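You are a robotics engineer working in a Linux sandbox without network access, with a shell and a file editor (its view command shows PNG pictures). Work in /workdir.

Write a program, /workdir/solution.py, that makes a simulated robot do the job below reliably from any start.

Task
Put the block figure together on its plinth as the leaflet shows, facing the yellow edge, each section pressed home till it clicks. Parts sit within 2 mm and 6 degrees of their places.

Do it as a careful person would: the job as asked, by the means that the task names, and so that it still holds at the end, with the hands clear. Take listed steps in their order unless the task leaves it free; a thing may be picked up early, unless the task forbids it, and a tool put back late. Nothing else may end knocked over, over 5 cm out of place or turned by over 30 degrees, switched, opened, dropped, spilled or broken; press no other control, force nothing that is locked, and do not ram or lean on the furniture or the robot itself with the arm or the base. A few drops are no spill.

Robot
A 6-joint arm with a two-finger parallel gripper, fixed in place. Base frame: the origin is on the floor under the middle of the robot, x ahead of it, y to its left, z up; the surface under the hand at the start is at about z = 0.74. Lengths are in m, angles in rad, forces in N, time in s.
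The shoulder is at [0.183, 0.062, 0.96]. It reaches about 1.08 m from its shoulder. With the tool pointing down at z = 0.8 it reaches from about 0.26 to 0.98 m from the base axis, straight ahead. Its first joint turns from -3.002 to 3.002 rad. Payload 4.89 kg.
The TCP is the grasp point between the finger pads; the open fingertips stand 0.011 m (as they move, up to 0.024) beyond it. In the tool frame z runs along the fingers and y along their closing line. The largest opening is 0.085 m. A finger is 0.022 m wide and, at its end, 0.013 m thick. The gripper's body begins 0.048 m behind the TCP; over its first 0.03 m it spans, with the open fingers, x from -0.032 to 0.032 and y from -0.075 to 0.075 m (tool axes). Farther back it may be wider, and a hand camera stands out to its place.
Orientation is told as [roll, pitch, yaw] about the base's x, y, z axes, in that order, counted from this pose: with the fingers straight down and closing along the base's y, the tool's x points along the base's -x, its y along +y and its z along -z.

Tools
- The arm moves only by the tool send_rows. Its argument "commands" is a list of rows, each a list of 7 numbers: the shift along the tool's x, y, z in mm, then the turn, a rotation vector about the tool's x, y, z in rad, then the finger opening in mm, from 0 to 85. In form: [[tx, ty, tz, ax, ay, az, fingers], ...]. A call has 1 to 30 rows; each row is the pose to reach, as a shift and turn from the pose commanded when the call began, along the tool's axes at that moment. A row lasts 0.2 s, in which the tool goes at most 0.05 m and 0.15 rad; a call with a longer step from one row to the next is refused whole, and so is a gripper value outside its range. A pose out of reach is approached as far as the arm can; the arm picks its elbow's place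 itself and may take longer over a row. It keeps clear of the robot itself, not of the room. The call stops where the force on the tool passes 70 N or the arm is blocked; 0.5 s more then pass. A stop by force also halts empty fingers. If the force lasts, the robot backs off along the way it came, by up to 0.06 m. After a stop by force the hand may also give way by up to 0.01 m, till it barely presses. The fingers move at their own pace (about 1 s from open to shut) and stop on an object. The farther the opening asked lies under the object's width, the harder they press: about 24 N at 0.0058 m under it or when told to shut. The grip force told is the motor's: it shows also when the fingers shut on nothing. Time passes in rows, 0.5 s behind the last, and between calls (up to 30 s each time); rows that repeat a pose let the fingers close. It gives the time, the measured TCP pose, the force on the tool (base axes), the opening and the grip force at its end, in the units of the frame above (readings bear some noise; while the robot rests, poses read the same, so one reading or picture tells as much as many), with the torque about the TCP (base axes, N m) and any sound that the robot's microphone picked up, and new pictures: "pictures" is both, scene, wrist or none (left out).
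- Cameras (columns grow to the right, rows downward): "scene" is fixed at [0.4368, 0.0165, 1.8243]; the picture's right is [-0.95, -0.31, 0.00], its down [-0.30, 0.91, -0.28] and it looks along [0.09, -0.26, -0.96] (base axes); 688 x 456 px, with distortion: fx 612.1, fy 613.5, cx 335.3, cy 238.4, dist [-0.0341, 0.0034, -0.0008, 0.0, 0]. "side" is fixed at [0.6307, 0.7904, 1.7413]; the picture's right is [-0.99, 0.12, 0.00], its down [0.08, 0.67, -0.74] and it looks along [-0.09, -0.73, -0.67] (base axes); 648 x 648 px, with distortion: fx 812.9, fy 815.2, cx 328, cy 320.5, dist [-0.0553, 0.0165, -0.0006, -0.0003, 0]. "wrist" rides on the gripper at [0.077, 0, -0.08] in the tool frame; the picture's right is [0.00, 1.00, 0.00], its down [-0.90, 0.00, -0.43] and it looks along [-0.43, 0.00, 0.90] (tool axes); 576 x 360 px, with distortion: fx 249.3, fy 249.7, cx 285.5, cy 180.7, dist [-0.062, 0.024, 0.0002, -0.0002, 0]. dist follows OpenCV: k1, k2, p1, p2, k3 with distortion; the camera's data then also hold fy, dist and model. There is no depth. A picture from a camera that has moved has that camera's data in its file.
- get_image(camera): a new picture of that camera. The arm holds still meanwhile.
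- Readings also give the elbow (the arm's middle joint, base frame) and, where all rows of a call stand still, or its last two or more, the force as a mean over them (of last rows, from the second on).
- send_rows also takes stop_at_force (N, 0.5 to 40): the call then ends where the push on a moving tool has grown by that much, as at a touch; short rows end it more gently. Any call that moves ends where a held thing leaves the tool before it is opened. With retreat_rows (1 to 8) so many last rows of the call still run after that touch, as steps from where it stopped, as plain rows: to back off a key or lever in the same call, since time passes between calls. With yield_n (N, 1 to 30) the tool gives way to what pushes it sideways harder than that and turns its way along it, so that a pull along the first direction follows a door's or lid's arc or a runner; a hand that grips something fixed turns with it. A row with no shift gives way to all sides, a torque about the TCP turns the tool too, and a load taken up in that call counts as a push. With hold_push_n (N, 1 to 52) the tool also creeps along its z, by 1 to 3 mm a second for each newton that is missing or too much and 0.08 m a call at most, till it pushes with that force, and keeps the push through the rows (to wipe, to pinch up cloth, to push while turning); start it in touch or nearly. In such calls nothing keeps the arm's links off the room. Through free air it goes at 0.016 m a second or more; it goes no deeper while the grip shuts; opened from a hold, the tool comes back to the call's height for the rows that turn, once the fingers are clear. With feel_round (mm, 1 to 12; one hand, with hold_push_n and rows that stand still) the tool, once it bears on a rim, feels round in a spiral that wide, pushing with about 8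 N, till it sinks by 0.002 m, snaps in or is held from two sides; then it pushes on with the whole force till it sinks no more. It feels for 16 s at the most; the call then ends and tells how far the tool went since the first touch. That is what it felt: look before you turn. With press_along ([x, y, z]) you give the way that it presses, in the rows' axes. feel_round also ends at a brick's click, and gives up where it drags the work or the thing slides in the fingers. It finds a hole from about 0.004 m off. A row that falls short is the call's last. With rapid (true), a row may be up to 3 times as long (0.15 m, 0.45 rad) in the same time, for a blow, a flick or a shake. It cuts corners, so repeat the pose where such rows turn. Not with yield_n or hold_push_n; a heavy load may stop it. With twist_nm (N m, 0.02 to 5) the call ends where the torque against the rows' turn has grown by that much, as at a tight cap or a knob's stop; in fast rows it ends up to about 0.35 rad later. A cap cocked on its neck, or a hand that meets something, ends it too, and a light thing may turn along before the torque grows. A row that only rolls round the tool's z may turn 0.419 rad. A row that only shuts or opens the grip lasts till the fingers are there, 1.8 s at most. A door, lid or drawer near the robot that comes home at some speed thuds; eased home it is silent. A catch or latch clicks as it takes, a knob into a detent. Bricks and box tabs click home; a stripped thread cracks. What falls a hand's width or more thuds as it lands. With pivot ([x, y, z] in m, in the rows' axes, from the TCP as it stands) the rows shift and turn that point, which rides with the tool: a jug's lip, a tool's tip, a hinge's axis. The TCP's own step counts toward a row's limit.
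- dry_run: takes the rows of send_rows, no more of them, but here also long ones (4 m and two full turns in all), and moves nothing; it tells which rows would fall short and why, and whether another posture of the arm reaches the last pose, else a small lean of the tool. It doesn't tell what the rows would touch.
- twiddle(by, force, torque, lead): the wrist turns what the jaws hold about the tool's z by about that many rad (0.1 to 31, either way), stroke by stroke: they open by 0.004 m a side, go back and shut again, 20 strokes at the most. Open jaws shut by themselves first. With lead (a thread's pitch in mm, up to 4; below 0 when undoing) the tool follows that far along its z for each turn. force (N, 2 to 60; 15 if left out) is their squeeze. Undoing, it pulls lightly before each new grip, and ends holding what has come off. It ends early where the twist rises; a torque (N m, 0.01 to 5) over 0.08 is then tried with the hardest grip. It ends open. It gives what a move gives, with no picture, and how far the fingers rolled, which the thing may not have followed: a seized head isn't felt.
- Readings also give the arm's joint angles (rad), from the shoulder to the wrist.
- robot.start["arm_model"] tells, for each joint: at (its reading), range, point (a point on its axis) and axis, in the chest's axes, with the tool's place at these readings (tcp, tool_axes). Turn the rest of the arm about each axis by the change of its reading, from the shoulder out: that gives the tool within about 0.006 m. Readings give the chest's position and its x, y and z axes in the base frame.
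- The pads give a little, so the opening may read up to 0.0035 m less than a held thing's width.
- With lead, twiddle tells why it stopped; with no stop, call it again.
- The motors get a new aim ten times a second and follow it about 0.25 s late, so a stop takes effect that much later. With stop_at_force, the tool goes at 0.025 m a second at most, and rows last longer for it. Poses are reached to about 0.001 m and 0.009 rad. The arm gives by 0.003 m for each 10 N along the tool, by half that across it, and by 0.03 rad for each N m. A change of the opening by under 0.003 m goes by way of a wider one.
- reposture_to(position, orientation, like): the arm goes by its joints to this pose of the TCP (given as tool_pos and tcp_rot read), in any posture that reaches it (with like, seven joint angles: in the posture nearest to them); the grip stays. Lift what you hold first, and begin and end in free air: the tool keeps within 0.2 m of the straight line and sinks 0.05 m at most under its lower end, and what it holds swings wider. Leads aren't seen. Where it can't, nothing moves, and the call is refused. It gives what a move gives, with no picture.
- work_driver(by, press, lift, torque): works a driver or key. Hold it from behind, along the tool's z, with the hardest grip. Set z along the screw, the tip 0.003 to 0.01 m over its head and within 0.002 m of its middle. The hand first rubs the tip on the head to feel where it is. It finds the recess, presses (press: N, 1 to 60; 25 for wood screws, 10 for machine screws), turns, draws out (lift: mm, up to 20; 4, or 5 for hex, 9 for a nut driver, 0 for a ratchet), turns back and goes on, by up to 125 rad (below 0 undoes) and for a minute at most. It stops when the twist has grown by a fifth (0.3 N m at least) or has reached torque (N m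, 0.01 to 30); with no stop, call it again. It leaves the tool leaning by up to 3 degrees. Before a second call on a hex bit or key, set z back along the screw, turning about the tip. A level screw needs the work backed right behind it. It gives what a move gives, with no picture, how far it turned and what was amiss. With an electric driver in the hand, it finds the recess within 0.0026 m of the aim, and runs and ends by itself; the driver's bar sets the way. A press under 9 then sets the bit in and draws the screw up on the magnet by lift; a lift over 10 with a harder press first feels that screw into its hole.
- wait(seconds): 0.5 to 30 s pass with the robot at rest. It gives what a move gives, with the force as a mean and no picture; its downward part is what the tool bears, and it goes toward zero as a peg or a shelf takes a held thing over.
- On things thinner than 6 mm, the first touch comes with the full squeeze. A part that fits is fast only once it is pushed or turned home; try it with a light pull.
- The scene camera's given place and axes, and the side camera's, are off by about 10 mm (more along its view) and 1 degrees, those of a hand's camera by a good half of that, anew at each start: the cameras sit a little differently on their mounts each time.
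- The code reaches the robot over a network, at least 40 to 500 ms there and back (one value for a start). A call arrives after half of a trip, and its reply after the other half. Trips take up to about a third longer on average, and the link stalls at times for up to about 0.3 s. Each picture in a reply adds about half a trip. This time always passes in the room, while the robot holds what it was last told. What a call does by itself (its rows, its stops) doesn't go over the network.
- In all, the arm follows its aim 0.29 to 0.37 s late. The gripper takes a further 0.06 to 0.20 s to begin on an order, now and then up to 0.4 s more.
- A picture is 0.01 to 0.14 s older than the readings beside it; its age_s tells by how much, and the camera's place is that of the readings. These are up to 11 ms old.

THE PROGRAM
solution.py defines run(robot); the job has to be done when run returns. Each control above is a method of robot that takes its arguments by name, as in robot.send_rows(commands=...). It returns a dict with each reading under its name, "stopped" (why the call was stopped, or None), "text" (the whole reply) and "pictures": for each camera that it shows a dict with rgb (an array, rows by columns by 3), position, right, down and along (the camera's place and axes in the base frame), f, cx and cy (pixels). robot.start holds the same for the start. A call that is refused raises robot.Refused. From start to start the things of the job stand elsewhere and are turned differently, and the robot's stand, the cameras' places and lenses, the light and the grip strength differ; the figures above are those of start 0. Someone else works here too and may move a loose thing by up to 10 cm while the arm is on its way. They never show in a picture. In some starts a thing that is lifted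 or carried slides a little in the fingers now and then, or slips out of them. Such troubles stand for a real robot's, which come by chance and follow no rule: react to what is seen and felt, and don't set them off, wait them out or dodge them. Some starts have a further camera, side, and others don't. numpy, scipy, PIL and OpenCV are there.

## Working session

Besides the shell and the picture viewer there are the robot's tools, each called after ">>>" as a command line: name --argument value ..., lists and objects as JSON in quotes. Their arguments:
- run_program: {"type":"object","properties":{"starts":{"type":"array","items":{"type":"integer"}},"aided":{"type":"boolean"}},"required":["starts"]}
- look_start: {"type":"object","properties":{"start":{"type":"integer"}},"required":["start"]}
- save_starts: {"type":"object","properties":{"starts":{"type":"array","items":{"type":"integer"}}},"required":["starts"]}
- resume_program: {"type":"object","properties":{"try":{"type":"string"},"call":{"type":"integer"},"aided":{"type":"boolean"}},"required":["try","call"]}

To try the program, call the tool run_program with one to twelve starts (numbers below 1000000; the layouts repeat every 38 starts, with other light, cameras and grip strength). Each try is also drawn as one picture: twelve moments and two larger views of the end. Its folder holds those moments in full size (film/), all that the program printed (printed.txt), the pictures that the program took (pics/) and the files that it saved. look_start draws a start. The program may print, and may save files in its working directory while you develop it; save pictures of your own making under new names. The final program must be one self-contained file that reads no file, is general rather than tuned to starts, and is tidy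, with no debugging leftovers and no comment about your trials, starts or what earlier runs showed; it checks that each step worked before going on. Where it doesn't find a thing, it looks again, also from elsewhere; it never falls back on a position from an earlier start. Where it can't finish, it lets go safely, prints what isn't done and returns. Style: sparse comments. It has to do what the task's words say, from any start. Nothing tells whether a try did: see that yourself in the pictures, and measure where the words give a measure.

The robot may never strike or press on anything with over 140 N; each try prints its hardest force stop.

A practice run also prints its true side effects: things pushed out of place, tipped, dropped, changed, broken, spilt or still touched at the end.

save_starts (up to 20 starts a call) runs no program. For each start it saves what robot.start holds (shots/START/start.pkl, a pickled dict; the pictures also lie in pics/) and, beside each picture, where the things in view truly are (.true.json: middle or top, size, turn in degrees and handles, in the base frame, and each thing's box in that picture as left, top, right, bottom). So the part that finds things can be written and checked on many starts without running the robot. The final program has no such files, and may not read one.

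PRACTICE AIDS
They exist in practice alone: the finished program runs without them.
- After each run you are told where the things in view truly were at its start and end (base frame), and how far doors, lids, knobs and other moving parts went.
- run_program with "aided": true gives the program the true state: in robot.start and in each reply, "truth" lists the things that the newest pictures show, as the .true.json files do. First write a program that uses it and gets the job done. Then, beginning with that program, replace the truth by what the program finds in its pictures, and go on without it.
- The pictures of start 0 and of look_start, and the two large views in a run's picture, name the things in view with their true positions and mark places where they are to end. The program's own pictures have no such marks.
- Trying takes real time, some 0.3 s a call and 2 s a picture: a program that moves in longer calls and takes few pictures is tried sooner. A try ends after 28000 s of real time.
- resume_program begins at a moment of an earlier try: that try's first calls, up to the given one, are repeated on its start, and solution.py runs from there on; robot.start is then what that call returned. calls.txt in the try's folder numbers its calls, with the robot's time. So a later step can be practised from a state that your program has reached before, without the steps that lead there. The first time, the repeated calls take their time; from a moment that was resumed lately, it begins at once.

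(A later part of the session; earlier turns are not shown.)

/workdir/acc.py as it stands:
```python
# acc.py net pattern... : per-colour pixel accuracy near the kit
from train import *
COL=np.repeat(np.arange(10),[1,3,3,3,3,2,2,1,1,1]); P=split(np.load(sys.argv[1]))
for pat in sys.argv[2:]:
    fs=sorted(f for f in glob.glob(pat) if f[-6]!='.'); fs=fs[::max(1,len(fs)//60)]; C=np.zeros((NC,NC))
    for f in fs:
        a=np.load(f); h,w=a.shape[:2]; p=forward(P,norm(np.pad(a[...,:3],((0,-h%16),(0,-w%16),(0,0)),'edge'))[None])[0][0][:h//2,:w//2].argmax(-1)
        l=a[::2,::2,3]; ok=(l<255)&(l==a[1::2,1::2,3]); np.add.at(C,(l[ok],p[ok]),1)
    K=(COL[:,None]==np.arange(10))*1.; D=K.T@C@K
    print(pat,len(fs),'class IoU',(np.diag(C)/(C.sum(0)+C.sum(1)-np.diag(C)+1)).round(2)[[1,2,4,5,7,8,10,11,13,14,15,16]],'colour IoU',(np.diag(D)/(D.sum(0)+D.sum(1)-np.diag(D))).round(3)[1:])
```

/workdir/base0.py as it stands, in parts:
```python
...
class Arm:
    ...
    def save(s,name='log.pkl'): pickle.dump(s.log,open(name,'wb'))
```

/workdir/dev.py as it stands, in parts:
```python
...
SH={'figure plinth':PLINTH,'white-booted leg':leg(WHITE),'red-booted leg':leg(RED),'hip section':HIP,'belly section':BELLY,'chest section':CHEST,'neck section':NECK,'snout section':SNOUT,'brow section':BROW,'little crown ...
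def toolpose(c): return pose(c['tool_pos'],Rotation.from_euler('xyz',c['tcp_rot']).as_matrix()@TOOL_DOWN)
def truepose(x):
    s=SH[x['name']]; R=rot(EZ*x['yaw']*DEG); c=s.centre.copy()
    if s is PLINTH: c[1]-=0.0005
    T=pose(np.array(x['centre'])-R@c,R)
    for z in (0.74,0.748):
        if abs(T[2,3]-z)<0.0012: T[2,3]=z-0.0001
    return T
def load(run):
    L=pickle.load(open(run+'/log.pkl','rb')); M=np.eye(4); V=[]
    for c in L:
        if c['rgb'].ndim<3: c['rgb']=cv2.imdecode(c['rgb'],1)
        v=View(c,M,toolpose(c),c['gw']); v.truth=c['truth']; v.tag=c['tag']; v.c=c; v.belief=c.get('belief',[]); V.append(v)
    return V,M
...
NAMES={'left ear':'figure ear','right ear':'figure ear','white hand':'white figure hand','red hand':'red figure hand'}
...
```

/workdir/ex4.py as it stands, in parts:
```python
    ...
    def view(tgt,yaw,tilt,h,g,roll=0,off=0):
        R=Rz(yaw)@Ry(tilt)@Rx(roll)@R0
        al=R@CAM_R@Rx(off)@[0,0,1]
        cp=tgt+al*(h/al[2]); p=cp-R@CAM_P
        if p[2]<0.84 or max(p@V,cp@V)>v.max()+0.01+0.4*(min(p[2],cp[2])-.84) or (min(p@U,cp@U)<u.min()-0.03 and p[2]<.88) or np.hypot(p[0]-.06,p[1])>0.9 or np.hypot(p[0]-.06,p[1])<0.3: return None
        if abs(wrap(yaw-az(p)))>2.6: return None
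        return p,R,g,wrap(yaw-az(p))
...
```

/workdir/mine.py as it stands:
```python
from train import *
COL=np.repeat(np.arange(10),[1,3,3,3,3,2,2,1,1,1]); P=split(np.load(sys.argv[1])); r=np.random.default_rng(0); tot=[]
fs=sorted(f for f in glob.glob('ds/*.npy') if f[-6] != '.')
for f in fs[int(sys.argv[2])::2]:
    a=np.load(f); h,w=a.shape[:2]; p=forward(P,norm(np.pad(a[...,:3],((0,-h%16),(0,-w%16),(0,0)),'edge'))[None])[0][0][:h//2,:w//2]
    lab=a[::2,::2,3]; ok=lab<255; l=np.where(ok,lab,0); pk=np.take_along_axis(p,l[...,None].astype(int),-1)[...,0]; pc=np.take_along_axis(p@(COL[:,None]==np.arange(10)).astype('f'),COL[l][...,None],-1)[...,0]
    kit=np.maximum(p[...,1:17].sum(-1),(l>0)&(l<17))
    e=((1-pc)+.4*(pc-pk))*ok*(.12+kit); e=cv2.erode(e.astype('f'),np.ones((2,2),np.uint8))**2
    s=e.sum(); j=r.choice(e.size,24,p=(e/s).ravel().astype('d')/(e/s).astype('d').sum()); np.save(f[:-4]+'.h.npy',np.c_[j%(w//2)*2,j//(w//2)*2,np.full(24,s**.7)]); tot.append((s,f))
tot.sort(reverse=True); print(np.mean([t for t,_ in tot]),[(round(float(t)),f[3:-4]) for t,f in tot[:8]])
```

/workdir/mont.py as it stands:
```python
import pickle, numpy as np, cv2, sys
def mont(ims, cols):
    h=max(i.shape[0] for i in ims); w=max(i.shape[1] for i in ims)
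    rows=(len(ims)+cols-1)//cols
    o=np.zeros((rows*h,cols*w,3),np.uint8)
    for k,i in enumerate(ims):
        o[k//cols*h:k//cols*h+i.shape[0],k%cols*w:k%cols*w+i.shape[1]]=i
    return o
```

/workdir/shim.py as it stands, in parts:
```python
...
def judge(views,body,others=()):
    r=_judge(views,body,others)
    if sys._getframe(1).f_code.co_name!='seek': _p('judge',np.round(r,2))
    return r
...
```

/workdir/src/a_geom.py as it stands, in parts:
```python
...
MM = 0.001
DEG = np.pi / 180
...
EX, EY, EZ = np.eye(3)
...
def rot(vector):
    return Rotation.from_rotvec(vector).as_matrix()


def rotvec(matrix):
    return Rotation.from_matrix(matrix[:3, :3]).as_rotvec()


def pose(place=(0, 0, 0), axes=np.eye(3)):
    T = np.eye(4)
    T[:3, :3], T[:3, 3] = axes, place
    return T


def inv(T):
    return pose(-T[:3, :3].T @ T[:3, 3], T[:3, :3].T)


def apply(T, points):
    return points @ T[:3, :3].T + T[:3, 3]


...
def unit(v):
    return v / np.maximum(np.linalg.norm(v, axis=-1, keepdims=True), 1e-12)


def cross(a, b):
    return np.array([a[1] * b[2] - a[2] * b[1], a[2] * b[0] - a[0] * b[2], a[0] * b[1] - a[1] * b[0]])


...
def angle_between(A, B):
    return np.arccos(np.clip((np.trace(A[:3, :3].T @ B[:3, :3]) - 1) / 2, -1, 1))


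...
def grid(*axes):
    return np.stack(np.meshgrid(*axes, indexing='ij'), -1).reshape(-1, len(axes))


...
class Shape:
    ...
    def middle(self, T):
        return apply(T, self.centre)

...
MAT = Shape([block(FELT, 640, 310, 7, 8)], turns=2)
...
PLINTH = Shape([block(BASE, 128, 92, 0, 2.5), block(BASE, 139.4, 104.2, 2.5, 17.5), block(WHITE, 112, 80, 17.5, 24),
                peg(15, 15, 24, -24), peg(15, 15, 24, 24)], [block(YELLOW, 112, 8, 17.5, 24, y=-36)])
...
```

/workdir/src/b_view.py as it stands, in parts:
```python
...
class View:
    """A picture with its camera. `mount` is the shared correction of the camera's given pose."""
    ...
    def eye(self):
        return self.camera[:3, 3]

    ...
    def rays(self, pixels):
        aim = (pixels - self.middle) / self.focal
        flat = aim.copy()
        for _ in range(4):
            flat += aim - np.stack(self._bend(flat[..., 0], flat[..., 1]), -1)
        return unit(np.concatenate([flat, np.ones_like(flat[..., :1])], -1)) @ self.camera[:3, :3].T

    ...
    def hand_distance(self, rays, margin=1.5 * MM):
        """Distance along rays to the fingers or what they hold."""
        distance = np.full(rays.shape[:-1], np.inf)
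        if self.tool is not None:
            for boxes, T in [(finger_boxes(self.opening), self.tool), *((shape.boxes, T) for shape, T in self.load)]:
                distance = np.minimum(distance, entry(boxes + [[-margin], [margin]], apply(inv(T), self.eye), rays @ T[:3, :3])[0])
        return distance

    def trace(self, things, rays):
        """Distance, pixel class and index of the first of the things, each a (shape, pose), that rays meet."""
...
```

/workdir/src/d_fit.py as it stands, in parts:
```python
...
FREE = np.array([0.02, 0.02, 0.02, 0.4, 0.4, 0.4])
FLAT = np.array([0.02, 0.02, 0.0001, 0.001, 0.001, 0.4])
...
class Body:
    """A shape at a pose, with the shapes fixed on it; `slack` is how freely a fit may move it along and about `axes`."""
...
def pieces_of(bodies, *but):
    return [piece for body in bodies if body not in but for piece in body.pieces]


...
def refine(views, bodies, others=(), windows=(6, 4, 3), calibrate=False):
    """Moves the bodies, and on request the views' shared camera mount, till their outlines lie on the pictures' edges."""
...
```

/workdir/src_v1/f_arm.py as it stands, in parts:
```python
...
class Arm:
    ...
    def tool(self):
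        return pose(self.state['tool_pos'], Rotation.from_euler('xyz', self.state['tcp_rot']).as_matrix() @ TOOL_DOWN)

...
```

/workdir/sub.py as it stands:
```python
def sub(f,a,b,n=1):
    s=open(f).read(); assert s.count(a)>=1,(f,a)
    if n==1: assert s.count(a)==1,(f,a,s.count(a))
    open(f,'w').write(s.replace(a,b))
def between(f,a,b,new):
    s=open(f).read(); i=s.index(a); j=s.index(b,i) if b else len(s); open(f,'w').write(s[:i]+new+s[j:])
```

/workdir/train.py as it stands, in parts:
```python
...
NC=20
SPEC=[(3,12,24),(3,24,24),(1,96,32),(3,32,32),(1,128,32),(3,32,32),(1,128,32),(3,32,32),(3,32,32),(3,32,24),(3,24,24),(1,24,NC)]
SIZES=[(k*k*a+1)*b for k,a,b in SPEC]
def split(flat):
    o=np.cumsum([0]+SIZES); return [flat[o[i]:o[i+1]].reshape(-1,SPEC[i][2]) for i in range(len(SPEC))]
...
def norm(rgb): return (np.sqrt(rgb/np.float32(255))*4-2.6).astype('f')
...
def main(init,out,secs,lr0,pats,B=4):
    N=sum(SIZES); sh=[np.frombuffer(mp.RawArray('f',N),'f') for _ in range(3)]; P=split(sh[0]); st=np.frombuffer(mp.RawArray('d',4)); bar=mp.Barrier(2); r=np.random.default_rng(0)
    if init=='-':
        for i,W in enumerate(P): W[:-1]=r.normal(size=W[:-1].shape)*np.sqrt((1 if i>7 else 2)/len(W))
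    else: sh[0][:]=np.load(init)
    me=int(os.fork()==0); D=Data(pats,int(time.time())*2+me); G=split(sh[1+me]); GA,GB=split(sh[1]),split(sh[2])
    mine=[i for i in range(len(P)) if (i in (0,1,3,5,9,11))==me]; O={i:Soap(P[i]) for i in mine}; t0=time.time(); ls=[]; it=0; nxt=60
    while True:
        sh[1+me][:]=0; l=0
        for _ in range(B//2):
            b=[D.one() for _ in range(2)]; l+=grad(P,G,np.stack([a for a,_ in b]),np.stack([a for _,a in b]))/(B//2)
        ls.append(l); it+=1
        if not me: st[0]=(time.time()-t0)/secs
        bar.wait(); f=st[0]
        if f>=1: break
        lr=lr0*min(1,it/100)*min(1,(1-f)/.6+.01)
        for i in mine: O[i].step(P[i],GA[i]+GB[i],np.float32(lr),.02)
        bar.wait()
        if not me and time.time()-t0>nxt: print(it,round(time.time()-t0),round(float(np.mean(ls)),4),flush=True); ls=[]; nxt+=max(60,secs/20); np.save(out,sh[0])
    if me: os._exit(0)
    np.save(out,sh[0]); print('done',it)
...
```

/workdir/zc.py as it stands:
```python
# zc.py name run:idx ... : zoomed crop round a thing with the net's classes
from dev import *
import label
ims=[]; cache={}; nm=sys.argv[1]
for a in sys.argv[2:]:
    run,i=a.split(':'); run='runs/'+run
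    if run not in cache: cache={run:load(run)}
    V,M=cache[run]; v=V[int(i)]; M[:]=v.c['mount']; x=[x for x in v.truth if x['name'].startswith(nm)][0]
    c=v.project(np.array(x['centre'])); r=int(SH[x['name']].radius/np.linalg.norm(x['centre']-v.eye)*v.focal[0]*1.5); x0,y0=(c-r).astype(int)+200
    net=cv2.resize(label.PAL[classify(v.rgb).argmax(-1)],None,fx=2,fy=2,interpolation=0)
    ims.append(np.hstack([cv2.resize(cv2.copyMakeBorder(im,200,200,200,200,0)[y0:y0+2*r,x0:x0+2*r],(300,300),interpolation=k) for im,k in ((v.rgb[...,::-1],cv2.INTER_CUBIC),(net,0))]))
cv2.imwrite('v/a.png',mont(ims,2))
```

```bash
cd /workdir; export OPENBLAS_NUM_THREADS=1; cat > t3.py <<'E'
from dev import *
for run in sorted(glob.glob('runs/01[2-4]_*')):
    if not os.path.exists(run+'/log.pkl'): continue
    L=pickle.load(open(run+'/log.pkl','rb'))
    pl=[(dict(c['belief'])['figure plinth'],[x for x in c['truth'] if x['name']=='figure plinth']) for c in L[11:16]]
    off=np.mean([PLINTH.middle(T)-T[:3,1]*.0005-x[0]['centre'] for T,x in pl if x],0)*[1,1,0]*1000
    A=[];y=[];R=[]
    for i,c in enumerate(L):
        if c.get('held') and not L[i-1].get('held') and c['gw']>.008:
            nm=NAMES.get(c['held'],c['held']); tool=toolpose(c); T=tool@c['grasp']; s=SH[nm]
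            x=min([x for x in c['truth'] if x['name']==nm],key=lambda x:np.linalg.norm(x['centre']-s.middle(T)))
            y.append((s.middle(T)-x['centre'])@tool[:3,1]*1000); A.append([*tool[:2,1],1])
    if len(y)>8:
        A=np.array(A); y=np.array(y); p=np.linalg.lstsq(A,y,rcond=None)[0]
        print(run[5:],len(y),'plinth off',off.round(1)[:2],'tcp off world',p[:2].round(1),'tool y',p[2].round(1),'rms',np.std(y-A@p).round(2),'mount',(c['mount'][:3,3]*1000).round(1))
E
python3 t3.py
```

```text
012_start12 11 plinth off [ 0.4 -0.3] tcp off world [1.  0.4] tool y -0.2 rms 0.5 mount [0. 0. 0.]
012_start13 11 plinth off [0.4 0.3] tcp off world [ 0.1 -0. ] tool y -0.3 rms 0.41 mount [0. 0. 0.]
012_start16 11 plinth off [-0.5  0.1] tcp off world [0.2 0.2] tool y -0.0 rms 0.52 mount [0. 0. 0.]
012_start19 12 plinth off [-0.3 -0.4] tcp off world [ 0.3 -0.3] tool y 0.1 rms 0.5 mount [0. 0. 0.]
013_start20 12 plinth off [ 0.3 -0.4] tcp off world [0.3 0.7] tool y -0.2 rms 0.63 mount [0. 0. 0.]
013_start22 10 plinth off [0.4 0.2] tcp off world [0.2 0.8] tool y -0.7 rms 0.64 mount [0. 0. 0.]
013_start23 12 plinth off [0.3 0.4] tcp off world [1.  0.3] tool y -0.7 rms 0.71 mount [0. 0. 0.]
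013_start24 10 plinth off [-0.2 -0.5] tcp off world [0.4 0.7] tool y -0.8 rms 0.54 mount [0. 0. 0.]
013_start28 12 plinth off [-0.4  0.4] tcp off world [-0.6  0.8] tool y -0.1 rms 0.95 mount [0. 0. 0.]
013_start30 12 plinth off [-0.4  0.4] tcp off world [-0.6 -0. ] tool y 0.4 rms 0.78 mount [0. 0. 0.]
013_start31 12 plinth off [-0.4  0.4] tcp off world [ 0.7 -0.8] tool y 0.1 rms 0.77 mount [0. 0. 0.]
013_start34 12 plinth off [-0.4  0.4] tcp off world [0.2 0.8] tool y -0.2 rms 1.03 mount [0. 0. 0.]
014_start76 18 plinth off [-1.2  0.9] tcp off world [0.1 0. ] tool y -0.0 rms 0.3 mount [-3.7 -7.7  0.5]
014_start79 23 plinth off [-1.9  0.4] tcp off world [0.2 0.2] tool y -0.1 rms 0.32 mount [-0.8  0.4 14.8]
014_start82 18 plinth off [-0.  -2.2] tcp off world [-0.2 -0.1] tool y 0.1 rms 0.25 mount [ 3.7 -2.   1.6]
014_start84 17 plinth off [-0.2 -0.2] tcp off world [-0.1 -0.2] tool y 0.0 rms 0.2 mount [-1.6 -3.   2.5]
014_start86 20 plinth off [-0.1  0.7] tcp off world [-0.2  0.3] tool y -0.0 rms 0.27 mount [ 2.5  3.4 -9.3]
014_start87 13 plinth off [-1.3  0.4] tcp off world [0.2 0.3] tool y 0.1 rms 0.24 mount [-0.8  7.3 -3.5]
014_start91 19 plinth off [1. 1.] tcp off world [-0.3 -0.1] tool y 0.3 rms 0.24 mount [-5.2 -1.4 15. ]
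```

```bash
cd /workdir; export OPENBLAS_NUM_THREADS=1; cat > t3.py <<'E'
from dev import *
for run in sorted(glob.glob('runs/014_*')):
    L=pickle.load(open(run+'/log.pkl','rb')); P=[];R=[];A=[]
    for c in L:
        c['rgb']=np.zeros((2,2,3)); v=View(c,np.eye(4)); T=inv(toolpose(c))@v.given; P.append(T[:3,3]*1000); R.append(T[:3,:3]); A.append(np.c_[np.eye(3),toolpose(c)[:3,:3].T])
    P=np.array(P); A=np.concatenate(A); p=np.linalg.lstsq(A,P.ravel(),rcond=None)[0]
    print(run[5:],P.mean(0).round(1),P.std(0).round(2),'rot std',(np.std([rotvec(R[0].T@r) for r in R],0)/DEG).round(3),'fit',p.round(2),np.std(P.ravel()-A@p).round(3))
E
python3 t3.py
```

```text
014_start76 [ 77.4   0.1 -80. ] [0.57 0.89 0.27] rot std [0.064 0.078 0.049] fit [ 7.693e+01  2.000e-02 -7.986e+01 -1.080e+00  4.600e-01  8.000e-02] 0.16
014_start79 [ 77.4  -0.3 -80. ] [0.71 0.84 0.23] rot std [0.04  0.044 0.038] fit [ 7.692e+01  1.000e-02 -7.997e+01 -1.210e+00 -1.900e-01 -4.000e-02] 0.167
014_start82 [ 76.7  -0.5 -79.9] [0.96 0.83 0.25] rot std [0.094 0.073 0.058] fit [ 7.694e+01  0.000e+00 -7.999e+01 -2.200e-01 -1.360e+00 -2.000e-02] 0.158
014_start84 [ 76.7  -0.4 -79.9] [0.77 0.52 0.21] rot std [0.081 0.068 0.056] fit [ 7.691e+01  2.000e-02 -8.001e+01 -6.800e-01 -8.100e-01 -5.000e-02] 0.153
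014_start86 [ 77.6   0.6 -80. ] [0.72 0.74 0.29] rot std [0.041 0.042 0.037] fit [ 76.94  -0.   -79.84  -0.09   1.37   0.09] 0.156
014_start87 [ 77.6  -0.1 -79.8] [0.51 1.01 0.28] rot std [0.062 0.036 0.039] fit [ 7.706e+01  0.000e+00 -7.993e+01 -1.220e+00  2.800e-01 -5.000e-02] 0.152
014_start91 [ 77.    0.8 -79.9] [0.72 0.63 0.27] rot std [0.072 0.054 0.048] fit [ 7.697e+01 -3.000e-02 -7.997e+01  8.400e-01  9.100e-01 -5.000e-02] 0.154
014_start93 [ 76.4   0.3 -79.9] [0.37 0.5  0.16] rot std [0.037 0.036 0.031] fit [ 7.689e+01 -3.000e-02 -8.000e+01  7.900e-01 -2.900e-01 -5.000e-02] 0.159
```

```bash
cd /workdir; export OPENBLAS_NUM_THREADS=1; cat > t3.py <<'E'
from dev import *
for run in sorted(glob.glob('runs/014_*')):
    V,M=load(run); c=V[11].c; bel=dict(c['belief']); print(run,c['tool_pos'],c['tcp_rot']) if run.endswith('76') else 0
    V=V[:11]; lens=inv(V[0].tool)@V[0].given; out=''
    for mode in (0,1):
        if mode:
            for v in V: v.given=v.tool@lens
        M[:]=c['mount']; B={n:Body(SH[NAMES.get(n,n)],T,FLAT if abs(T[2,2])>.999 else FREE) for n,T in bel.items() if T is not None}
        refine(V,list(B.values())+[Body(MAT,c['mat'],FLAT)],windows=(5,3,3),calibrate=True); E=[]
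        for n,b in B.items():
            xs=[x for v in V for x in v.truth if x['name']==NAMES.get(n,n)]; x=min(xs,key=lambda x:np.linalg.norm(x['centre']-b.middle))
            if x['tilt']==0: E.append((b.middle-b.shape.middle(truepose(x)))*1000)
        E=np.array(E); q=np.mean([judge(V,b,pieces_of(B.values(),b))[0] for b in B.values()])
        out+=f" | mean {np.median(E,0).round(1)[:2]} sd {E.std(0).round(2)[:2]} plinth {E[-1].round(1)[:2]} q {q:.3f}"
    print(run[5:],out,flush=True)
E
python3 t3.py; cat l0.log
```

```text
runs/014_start76 [0.8515, -0.0135, 0.8566] [0.002, -0.056, -0.707]
014_start76  | mean [-1.1  0.4] sd [0.32 0.45] plinth [-1.2  0.9] q 0.653 | mean [-0.2  0.2] sd [0.25 0.41] plinth [-0.5  0.9] q 0.652
014_start79  | mean [-1.   0.1] sd [0.4  0.31] plinth [-1.9  0.4] q 0.635 | mean [-0.   0.3] sd [0.39 0.34] plinth [-0.8  0.6] q 0.633
014_start82  | mean [-0.4 -1.9] sd [0.42 0.34] plinth [ 0.5 -2.6] q 0.662 | mean [-0.1  0.1] sd [0.47 0.32] plinth [ 0.8 -0.7] q 0.660
014_start84  | mean [-0.3 -0.3] sd [0.38 0.4 ] plinth [-0.1 -0.2] q 0.649 | mean [ 0.3 -0.3] sd [0.33 0.38] plinth [0.5 0.2] q 0.650
014_start86  | mean [0.1 1.4] sd [0.36 0.29] plinth [-0.2  1.3] q 0.625 | mean [0.  0.1] sd [0.35 0.31] plinth [-0.4  0. ] q 0.624
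014_start87  | mean [-1.5  0.4] sd [0.45 0.41] plinth [-1.3  0.4] q 0.635 | mean [0.  0.2] sd [0.43 0.47] plinth [0.3 0.3] q 0.637
014_start91  | mean [0.9 0.3] sd [0.17 0.37] plinth [1. 1.] q 0.672 | mean [0.1 0.1] sd [0.15 0.36] plinth [0.1 0.7] q 0.671
014_start93  | mean [ 1.  -0.2] sd [0.72 0.51] plinth [1.4 0.2] q 0.676 | mean [0.4 0.2] sd [0.78 0.43] plinth [0.8 0.6] q 0.675
014_start79 210 dM [-0.1 -0.5  0.2] [-0.08 -0.   -0.01] off [-1.1  0.  -0. ] [ 0.  -0.1 -0.1] [] 185
014_start86 178 dM [-0.2 -0.9 -0. ] [-0.13  0.03  0.01] off [-0.   1.4  0. ] [0.  0.1 0. ] [('white fig', 5, 1), ('white fig', 26, 1)] 142
014_start84 106 dM [-0.  -0.2  0. ] [-0.06  0.01 -0.01] off [-0.3 -0.3 -0. ] [-0.1 -0.  -0.1] [('white fig', 23, 1)] 87
014_start91 110 dM [ 0.  -0.2  0.2] [-0.03  0.02 -0.03] off [0.9 0.6 0. ] [-0.   0.1  0. ] [] 88
014_start76 111 dM [-0.1 -0.4 -0. ] [-0.07  0.01  0.01] off [-1.1  0.2  0. ] [0.1 0.1 0. ] [] 99
```

```bash
cd /workdir; export OPENBLAS_NUM_THREADS=1; cat > t4.py <<'E'
from dev import *
def texture(view):
    grey=np.log(view.rgb.mean(-1,dtype=np.float32)+8); fine=cv2.GaussianBlur(grey,None,S1)-cv2.GaussianBlur(grey,None,S2)
    return fine/(np.sqrt(cv2.GaussianBlur(fine**2,None,6))+0.02)
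S1,S2=float(sys.argv[1]),float(sys.argv[2])
class Imprint:
    def __init__(s,view,shape,grasp):
        T=view.tool@grasp; w,h=view.size//2
        pixels=grid(np.arange(h),np.arange(w))[:,::-1]*2; rays=view.rays(pixels); d=view.trace([(shape,T)],rays)[0]
        mine=np.flatnonzero(ndimage.binary_erosion((d<view.hand_distance(rays)).reshape(h,w),iterations=1)); mine=mine[::len(mine)//1500+1]
        s.points=apply(inv(view.tool),view.eye+rays[mine]*d[mine,None]); v=texture(view)[tuple(pixels[mine].T[::-1])]; s.values=unit(v-v.mean())
        s.mid=s.points.mean(0); a=unit((s.mid-apply(inv(view.tool),view.eye))*[1,0,1]); s.ax=np.array([np.cross(EY,a),a])
    def slide(s,p): 
        return pose(s.mid+p[:2]@s.ax,rot(EY*p[2]))@pose(-s.mid)
    def scores(s,view,tex,P):
        C=inv(view.camera)@view.tool; T=np.array([C@s.slide(p) for p in P]).astype('f')
        px=view.pixels(s.points.astype('f')@T[:,:3,:3].transpose(0,2,1)+T[:,None,:3,3]).astype('f')
        v=cv2.remap(tex,px[...,0],px[...,1],cv2.INTER_LINEAR); return unit(v-v.mean(1,keepdims=True))@s.values
    def find(s,view):
        tex=texture(view); P=grid(np.arange(-12,12.1,.75)*MM,np.arange(-9,9.1,3)*MM,np.arange(-3,3.1)*.07)
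        cost=lambda P:6*np.linalg.norm(P[:,:2],axis=1)+.3*np.abs(P[:,2])
        sc=s.scores(view,tex,P); best=P[(sc-cost(P)).argmax()]; zero=s.scores(view,tex,np.zeros((1,3)))[0]
        far=sc[np.abs(P[:,0]-best[0])>2.5*MM].max()
        for k in (1,.5,.25):
            P=best+grid(*[np.linspace(-1,1,5)]*3)*[.6*MM,2.5*MM,.06]*k; sc=s.scores(view,tex,P); best=P[(sc-cost(P)).argmax()]
        return best,sc.max(),zero,far
Q=[]
for run in sorted(glob.glob('runs/014_*')):
    V,M=load(run); M[:]=V[-1].c['mount']; lens=inv(V[0].tool)@V[0].given; imp=None
    for i,v in enumerate(V):
        c=v.c; v.given=v.tool@lens
        if not c['held'] or c['gw']<.008: imp=None; continue
        nm=NAMES.get(c['held'],c['held']); s=SH[nm]; x=min([x for x in c['truth'] if x['name']==nm],key=lambda x:np.linalg.norm(x['centre']-v.tool[:3,3])); tr=apply(inv(v.tool),np.array(x['centre']))
        if imp is None: imp=Imprint(v,s,c['grasp']); g0=c['grasp']; tr0=tr; R0=v.tool; n=0; continue
        n+=1
        if n>3: continue
        t=time.time(); p,q,z,far=imp.find(v); d=apply(imp.slide(p)@g0,s.centre)-apply(g0,s.centre); e=(d-(tr-tr0))[[0,2]]*1000; Q.append((q,far,*e))
        if len(sys.argv)>3: print(run[14:],i,nm[:9],len(imp.values),'turned',round(angle_between(R0,v.tool)/DEG),'true',((tr-tr0)*1000).round(1)[[0,2]],'est',(d*1000).round(1)[[0,2]],round(p[2]/DEG,1),f'q {q:.2f} zero {z:.2f} far {far:.2f} t {time.time()-t:.1f}')
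Q=np.array(Q); print(np.percentile(Q[:,0],[0,10,50]).round(2),np.percentile(Q[:,0]-Q[:,1],[0,10,50]).round(2),np.abs(Q[:,2:]).max(0).round(1))
E
python3 t4.py 1 4 v
```

```text
76 38 chest sec 1315 turned 45 true [-0. -0.] est [0.1 0. ] 0.0 q 0.86 zero 0.86 far 0.48 t 0.8
76 39 chest sec 1315 turned 99 true [0.2 0.1] est [-0.1  0.3] 0.0 q 0.79 zero 0.77 far 0.44 t 0.8
76 40 chest sec 1315 turned 1 true [-0.4  0.6] est [0.1 0. ] 0.0 q 0.98 zero 0.98 far 0.46 t 0.7
76 62 figure ea 512 turned 54 true [-0.9 -0.1] est [0. 0.] 0.0 q 0.90 zero 0.90 far 0.46 t 0.4
76 66 figure ea 566 turned 132 true [0.  0.5] est [0.1 0.1] 0.0 q 0.82 zero 0.82 far 0.34 t 0.3
76 81 white-sle 1373 turned 3 true [ 0.3 -0.2] est [0. 0.] 0.0 q 0.94 zero 0.94 far 0.44 t 0.8
76 82 white-sle 1373 turned 2 true [0.  0.3] est [0.4 0.2] 0.4 q 0.84 zero 0.81 far 0.46 t 0.8
76 83 white-sle 1373 turned 49 true [ 0.1 -0.5] est [0.2 0.7] 0.0 q 0.50 zero 0.45 far 0.31 t 0.8
79 39 chest sec 1293 turned 44 true [-0.7  0. ] est [0.1 0. ] 0.0 q 0.86 zero 0.86 far 0.46 t 0.8
79 40 chest sec 1293 turned 97 true [-1.2 -0.3] est [-0.1  0.3] 0.0 q 0.80 zero 0.78 far 0.44 t 0.6
79 41 chest sec 1293 turned 27 true [-1.2 -0.4] est [0.1 0.1] 0.0 q 0.87 zero 0.86 far 0.49 t 0.7
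79 48 chest sec 1347 turned 142 true [1.2 0.1] est [-0.  -0.2] 0.4 q 0.76 zero 0.73 far 0.33 t 0.6
79 49 chest sec 1347 turned 88 true [0.2 0.4] est [ 0.1 -0.5] 0.4 q 0.77 zero 0.74 far 0.30 t 0.5
79 50 chest sec 1347 turned 167 true [ 0.6 -0.3] est [ 0.1 -0.5] 0.4 q 0.72 zero 0.70 far 0.37 t 0.9
79 57 chest sec 1446 turned 44 true [-0.5  0.1] est [0.1 0. ] 0.0 q 0.85 zero 0.85 far 0.43 t 0.8
79 58 chest sec 1446 turned 97 true [-0.3 -0.5] est [-0.   0.3] 0.0 q 0.78 zero 0.77 far 0.40 t 0.8
79 59 chest sec 1446 turned 27 true [ 0.  -0.6] est [0.1 0.1] 0.0 q 0.85 zero 0.84 far 0.45 t 0.7
79 66 chest sec 1434 turned 44 true [-0.2  0.1] est [-0.1  0.3] 0.0 q 0.89 zero 0.88 far 0.48 t 0.7
79 67 chest sec 1434 turned 97 true [-0.3  0.2] est [-0.1  0.3] 0.0 q 0.86 zero 0.84 far 0.45 t 0.8
79 68 chest sec 1434 turned 1 true [ 0.2 -0.1] est [0. 0.] 0.0 q 0.97 zero 0.97 far 0.50 t 0.7
79 110 white-sle 921 turned 43 true [-0.2  0.1] est [ 0.4 -0.1] 0.0 q 0.63 zero 0.61 far 0.23 t 0.5
79 111 white-sle 921 turned 97 true [-0.   0.4] est [0. 0.] 0.0 q 0.64 zero 0.64 far 0.21 t 0.5
79 112 white-sle 921 turned 2 true [-0.2  0.1] est [ 0.3 -0.2] 0.4 q 0.86 zero 0.85 far 0.34 t 0.4
79 120 red-sleev 1448 turned 14 true [-0.6  0.7] est [0. 0.] 0.0 q 0.97 zero 0.97 far 0.35 t 0.9
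79 124 red-sleev 1132 turned 95 true [-0.   0.5] est [-0.2  0.3] 0.0 q 0.89 zero 0.88 far 0.49 t 0.7
79 140 white fig 1140 turned 20 true [-0.6 -0.5] est [0. 0.] 0.0 q 0.93 zero 0.93 far 0.76 t 0.7
79 141 white fig 1140 turned 20 true [-0.1 -0.4] est [0. 0.] 0.0 q 0.92 zero 0.92 far 0.76 t 0.7
79 142 white fig 1140 turned 20 true [-0.6 -0.9] est [0. 0.] 0.0 q 0.89 zero 0.89 far 0.74 t 0.7
79 158 white fig 752 turned 175 true [0.2 0.2] est [-0.  0.] -0.4 q 0.86 zero 0.86 far 0.57 t 0.4
82 30 chest sec 1399 turned 57 true [ 0.1 -0.5] est [-0.1  0.3] 0.0 q 0.88 zero 0.87 far 0.44 t 0.9
82 31 chest sec 1399 turned 112 true [ 0.6 -0.6] est [-0.1  0.3] 0.0 q 0.82 zero 0.81 far 0.42 t 0.6
82 32 chest sec 1399 turned 1 true [ 0.4 -0.4] est [0.1 0. ] 0.0 q 0.98 zero 0.98 far 0.50 t 0.7
82 66 white-sle 844 turned 135 true [-0.8 -0.1] est [0.1 0. ] 0.0 q 0.85 zero 0.85 far 0.57 t 0.5
82 73 white-sle 845 turned 72 true [ 0.2 -0.1] est [ 0.6 -0.3] 0.4 q 0.77 zero 0.75 far 0.32 t 0.5
82 97 white fig 1071 turned 90 true [-0.3  0.2] est [-0.3  0.2] 0.0 q 0.70 zero 0.70 far 0.39 t 0.6
84 32 chest sec 1436 turned 116 true [-0.2 -0. ] est [-0.  -0.2] 0.4 q 0.79 zero 0.74 far 0.35 t 0.6
84 33 chest sec 1436 turned 62 true [0.2 0.4] est [-0.  -0.2] 0.4 q 0.77 zero 0.73 far 0.34 t 0.7
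84 34 chest sec 1436 turned 1 true [-0.5  0.4] est [0. 0.] 0.0 q 0.98 zero 0.98 far 0.44 t 0.8
84 84 white fig 1048 turned 30 true [ 0.4 -0.4] est [0.2 0.1] 0.0 q 0.66 zero 0.65 far 0.36 t 0.4
84 89 white fig 1078 turned 116 true [-0.4 -0.4] est [-0.1 -0. ] 0.0 q 0.82 zero 0.82 far 0.53 t 0.9
84 90 white fig 1078 turned 62 true [0.1 0.1] est [-0.1 -0. ] 0.0 q 0.79 zero 0.78 far 0.51 t 0.7
84 91 white fig 1078 turned 1 true [-0.6 -0.1] est [0.1 0. ] 0.0 q 0.97 zero 0.97 far 0.64 t 0.7
84 97 red figur 978 turned 77 true [ 0.3 -0.2] est [0. 0.] 0.0 q 0.90 zero 0.90 far 0.50 t 0.5
86 81 red-sleev 781 turned 64 true [-0.2  0.1] est [0. 0.] 0.0 q 0.92 zero 0.92 far 0.46 t 0.4
86 86 red-sleev 781 turned 66 true [-0.9  0.6] est [-0.8  0.2] 0.9 q 0.78 zero 0.65 far 0.35 t 0.4
86 97 white fig 833 turned 5 true [-0.3  0. ] est [0. 0.] 0.0 q 0.97 zero 0.97 far 0.59 t 0.5
86 98 white fig 833 turned 35 true [0.2 0.4] est [-0.  -0.1] -0.9 q 0.76 zero 0.74 far 0.45 t 0.6
86 99 white fig 833 turned 5 true [0.4 0.3] est [-0.1 -0. ] 0.0 q 0.95 zero 0.95 far 0.57 t 0.5
86 112 white fig 844 turned 37 true [-0.2  0.3] est [ 0. -0.] -1.7 q 0.74 zero 0.72 far 0.45 t 0.5
86 113 white fig 844 turned 3 true [ 0.1 -0.4] est [0. 0.] 0.0 q 0.97 zero 0.97 far 0.64 t 0.4
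86 114 white fig 844 turned 52 true [0.8 1.3] est [0.8 0.6] -1.4 q 0.77 zero 0.52 far 0.47 t 0.4
86 129 white fig 696 turned 101 true [-0.1  0.2] est [-5.5 -1.9] 0.0 q 0.26 zero -0.16 far 0.26 t 0.5
91 33 chest sec 1297 turned 65 true [-0.6 -0.5] est [-0.1 -0. ] 0.0 q 0.85 zero 0.85 far 0.45 t 0.7
91 34 chest sec 1297 turned 24 true [0.1 0.1] est [-0.1 -0. ] 0.0 q 0.88 zero 0.88 far 0.49 t 0.9
91 35 chest sec 1297 turned 114 true [ 0.3 -0.2] est [-0.1 -0. ] 0.0 q 0.78 zero 0.77 far 0.47 t 0.8
91 51 brow sect 1302 turned 144 true [-0.3  0.1] est [0.1 0. ] 0.0 q 0.77 zero 0.77 far 0.36 t 0.8
91 59 figure ea 733 turned 104 true [-0.1 -0.3] est [0. 0.] 0.0 q 0.84 zero 0.84 far 0.29 t 0.5
91 79 white-sle 1223 turned 71 true [0.9 0.4] est [ 0.4 -0.5] 0.0 q 0.55 zero 0.54 far 0.22 t 0.5
91 80 white-sle 1223 turned 38 true [0.5 0.4] est [-0.1 -0.1] 0.0 q 0.69 zero 0.69 far 0.26 t 0.5
91 81 white-sle 1223 turned 0 true [-0.   0.5] est [-0.1 -0.1] -0.4 q 0.91 zero 0.90 far 0.33 t 0.6
91 86 red-sleev 1243 turned 41 true [ 0.4 -0.3] est [0. 0.] 0.0 q 0.91 zero 0.91 far 0.28 t 0.6
91 90 red-sleev 1161 turned 0 true [0. 0.] est [0. 0.] 0.0 q 0.99 zero 0.99 far 0.29 t 0.7
91 91 red-sleev 1161 turned 126 true [-0.3  0.2] est [0. 0.] 0.0 q 0.74 zero 0.74 far 0.31 t 0.5
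91 105 red figur 1449 turned 1 true [ 0.2 -0. ] est [0. 0.] 0.0 q 0.98 zero 0.98 far 0.45 t 0.8
[0.26 0.7  0.85] [0.   0.28 0.4 ] [5.4 2.1]
```

```bash
cd /workdir; export OPENBLAS_NUM_THREADS=1; python3 t4.py 0.7 2.5; python3 t4.py 1 8;  python3 zc.py 'white fig' 014_start86:128 014_start86:129; cat l0.log | tail -3
```

```text
[0.31 0.69 0.83] [0.09 0.32 0.42] [1.3 6. ]
[0.29 0.7  0.87] [0.06 0.18 0.4 ] [5.6 2.6]
014_start76 111 dM [-0.1 -0.4 -0. ] [-0.07  0.01  0.01] off [-1.1  0.2  0. ] [0.1 0.1 0. ] [] 99
014_start82 120 dM [-0.1 -0.4 -0.1] [-0.09  0.02  0.02] off [-0.4 -1.6  0. ] [ 0.1 -0.1  0.1] [] 112
014_start87 59 dM [-0.2 -0.3  0.2] [-0.06  0.04  0.02] off [-1.4  0.3  0. ] [ 0. -0. -0.] [] 33
```

View /workdir/v/a.png

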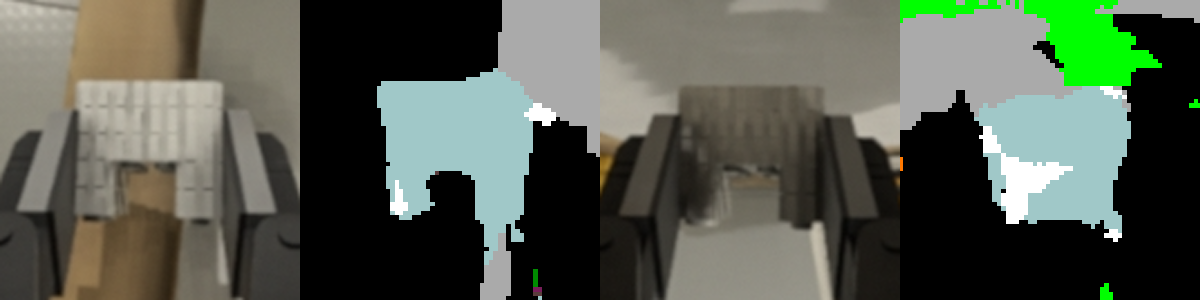

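```bash
cd /workdir; export OPENBLAS_NUM_THREADS=1; cp train.py train_old.py; cat l0.log | tail -2; pgrep -f lab2.py; (python3 mine.py net3.npy 0 > m0.log & python3 mine.py net3.npy 1 > m1.log; wait); cat m0.log m1.log
python3 - <<'E'
import numpy as np, train_old as O
from sub import *
sub('train.py',"SPEC=[(3,12,24),(3,24,24),(1,96,32),(3,32,32),(1,128,32),(3,32,32),(1,128,32),(3,32,32),(3,32,32),(3,32,24),(3,24,24),(1,24,NC)]","SPEC=[(3,12,24),(3,24,24),(1,96,48),(3,48,48),(1,192,64),(3,64,64),(1,256,64),(3,64,64),(3,64,48),(3,48,24),(3,24,24),(1,24,NC)]")
sub('train.py',"(i in (0,1,3,5,9,11))==me","(i in (0,1,2,3,5,6,9,11))==me")
import train as N
P=O.split(np.load('net3.npy')); flat=np.zeros(sum(N.SIZES),'f'); Q=N.split(flat); r=np.random.default_rng(0)
for i,(W,U) in enumerate(zip(P,Q)):
    g=9 if O.SPEC[i][0]==3 else (4 if i<11 else 1); a=W[:-1].reshape(g,-1,W.shape[1]); b=U[:-1].reshape(g,-1,U.shape[1])
    b[:]=r.normal(size=b.shape)*a.std()*.5; b[:,:,:a.shape[2]]*=.01; b[:,:a.shape[1],:a.shape[2]]=a; U[-1,:W.shape[1]]=W[-1]
np.save('net3w.npy',flat); print(len(flat))
E
python3 acc.py net3w.npy 'ds/014*.npy'
```

```text
014_start87 59 dM [-0.2 -0.3  0.2] [-0.06  0.04  0.02] off [-1.4  0.3  0. ] [ 0. -0. -0.] [] 33
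014_start93 29 dM [ 0.1 -0.4  0.1] [-0.06  0.01 -0.02] off [ 0.8 -0.1  0. ] [0. 0. 0.] [] 19
4830
262.20065 [(2359, 'scene_4'), (2059, 'scene_32'), (2027, '014_start86_127'), (1965, '014_start79_72'), (1942, 'scene_27'), (1899, '007_start44_16'), (1801, '014_start82_72'), (1800, '013_start30_44')]
267.9783 [(2702, 'scene_15'), (2241, '014_start82_66'), (2077, 'scene_9'), (1943, 'scene_37'), (1777, '006_start5_60'), (1577, '014_start79_207'), (1493, '013_start30_54'), (1469, '008_start70_11')]
179716
ds/014*.npy 62 class IoU [0.85 0.69 0.85 0.71 0.71 0.76 0.84 0.62 0.82 0.67 0.85 0.71] colour IoU [0.89  0.935 0.932 0.874 0.821 0.892 0.93  0.891 0.978]
```

```bash
cd /workdir; export OPENBLAS_NUM_THREADS=1; pgrep -af lab2.py; cat see.py; python3 see.py 014_start86_127 014_start79_72 014_start82_72 014_start82_66 014_start79_207 013_start30_44
```

```text
# see.py name i j k ... : picture, label, net
from dev import *
import label
ims=[]
for a in sys.argv[1:]:
    x=np.load(f'ds/{a}.npy'); rgb=np.ascontiguousarray(x[...,:3]); lab=x[...,3]
    ims.append(np.hstack([rgb[...,::-1],(label.PAL[lab]*.7+rgb[...,::-1]*.3).astype(np.uint8),cv2.resize(label.PAL[classify(rgb).argmax(-1)],None,fx=2,fy=2,interpolation=0)]))
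cv2.imwrite('v/a.png',np.vstack(ims))
```

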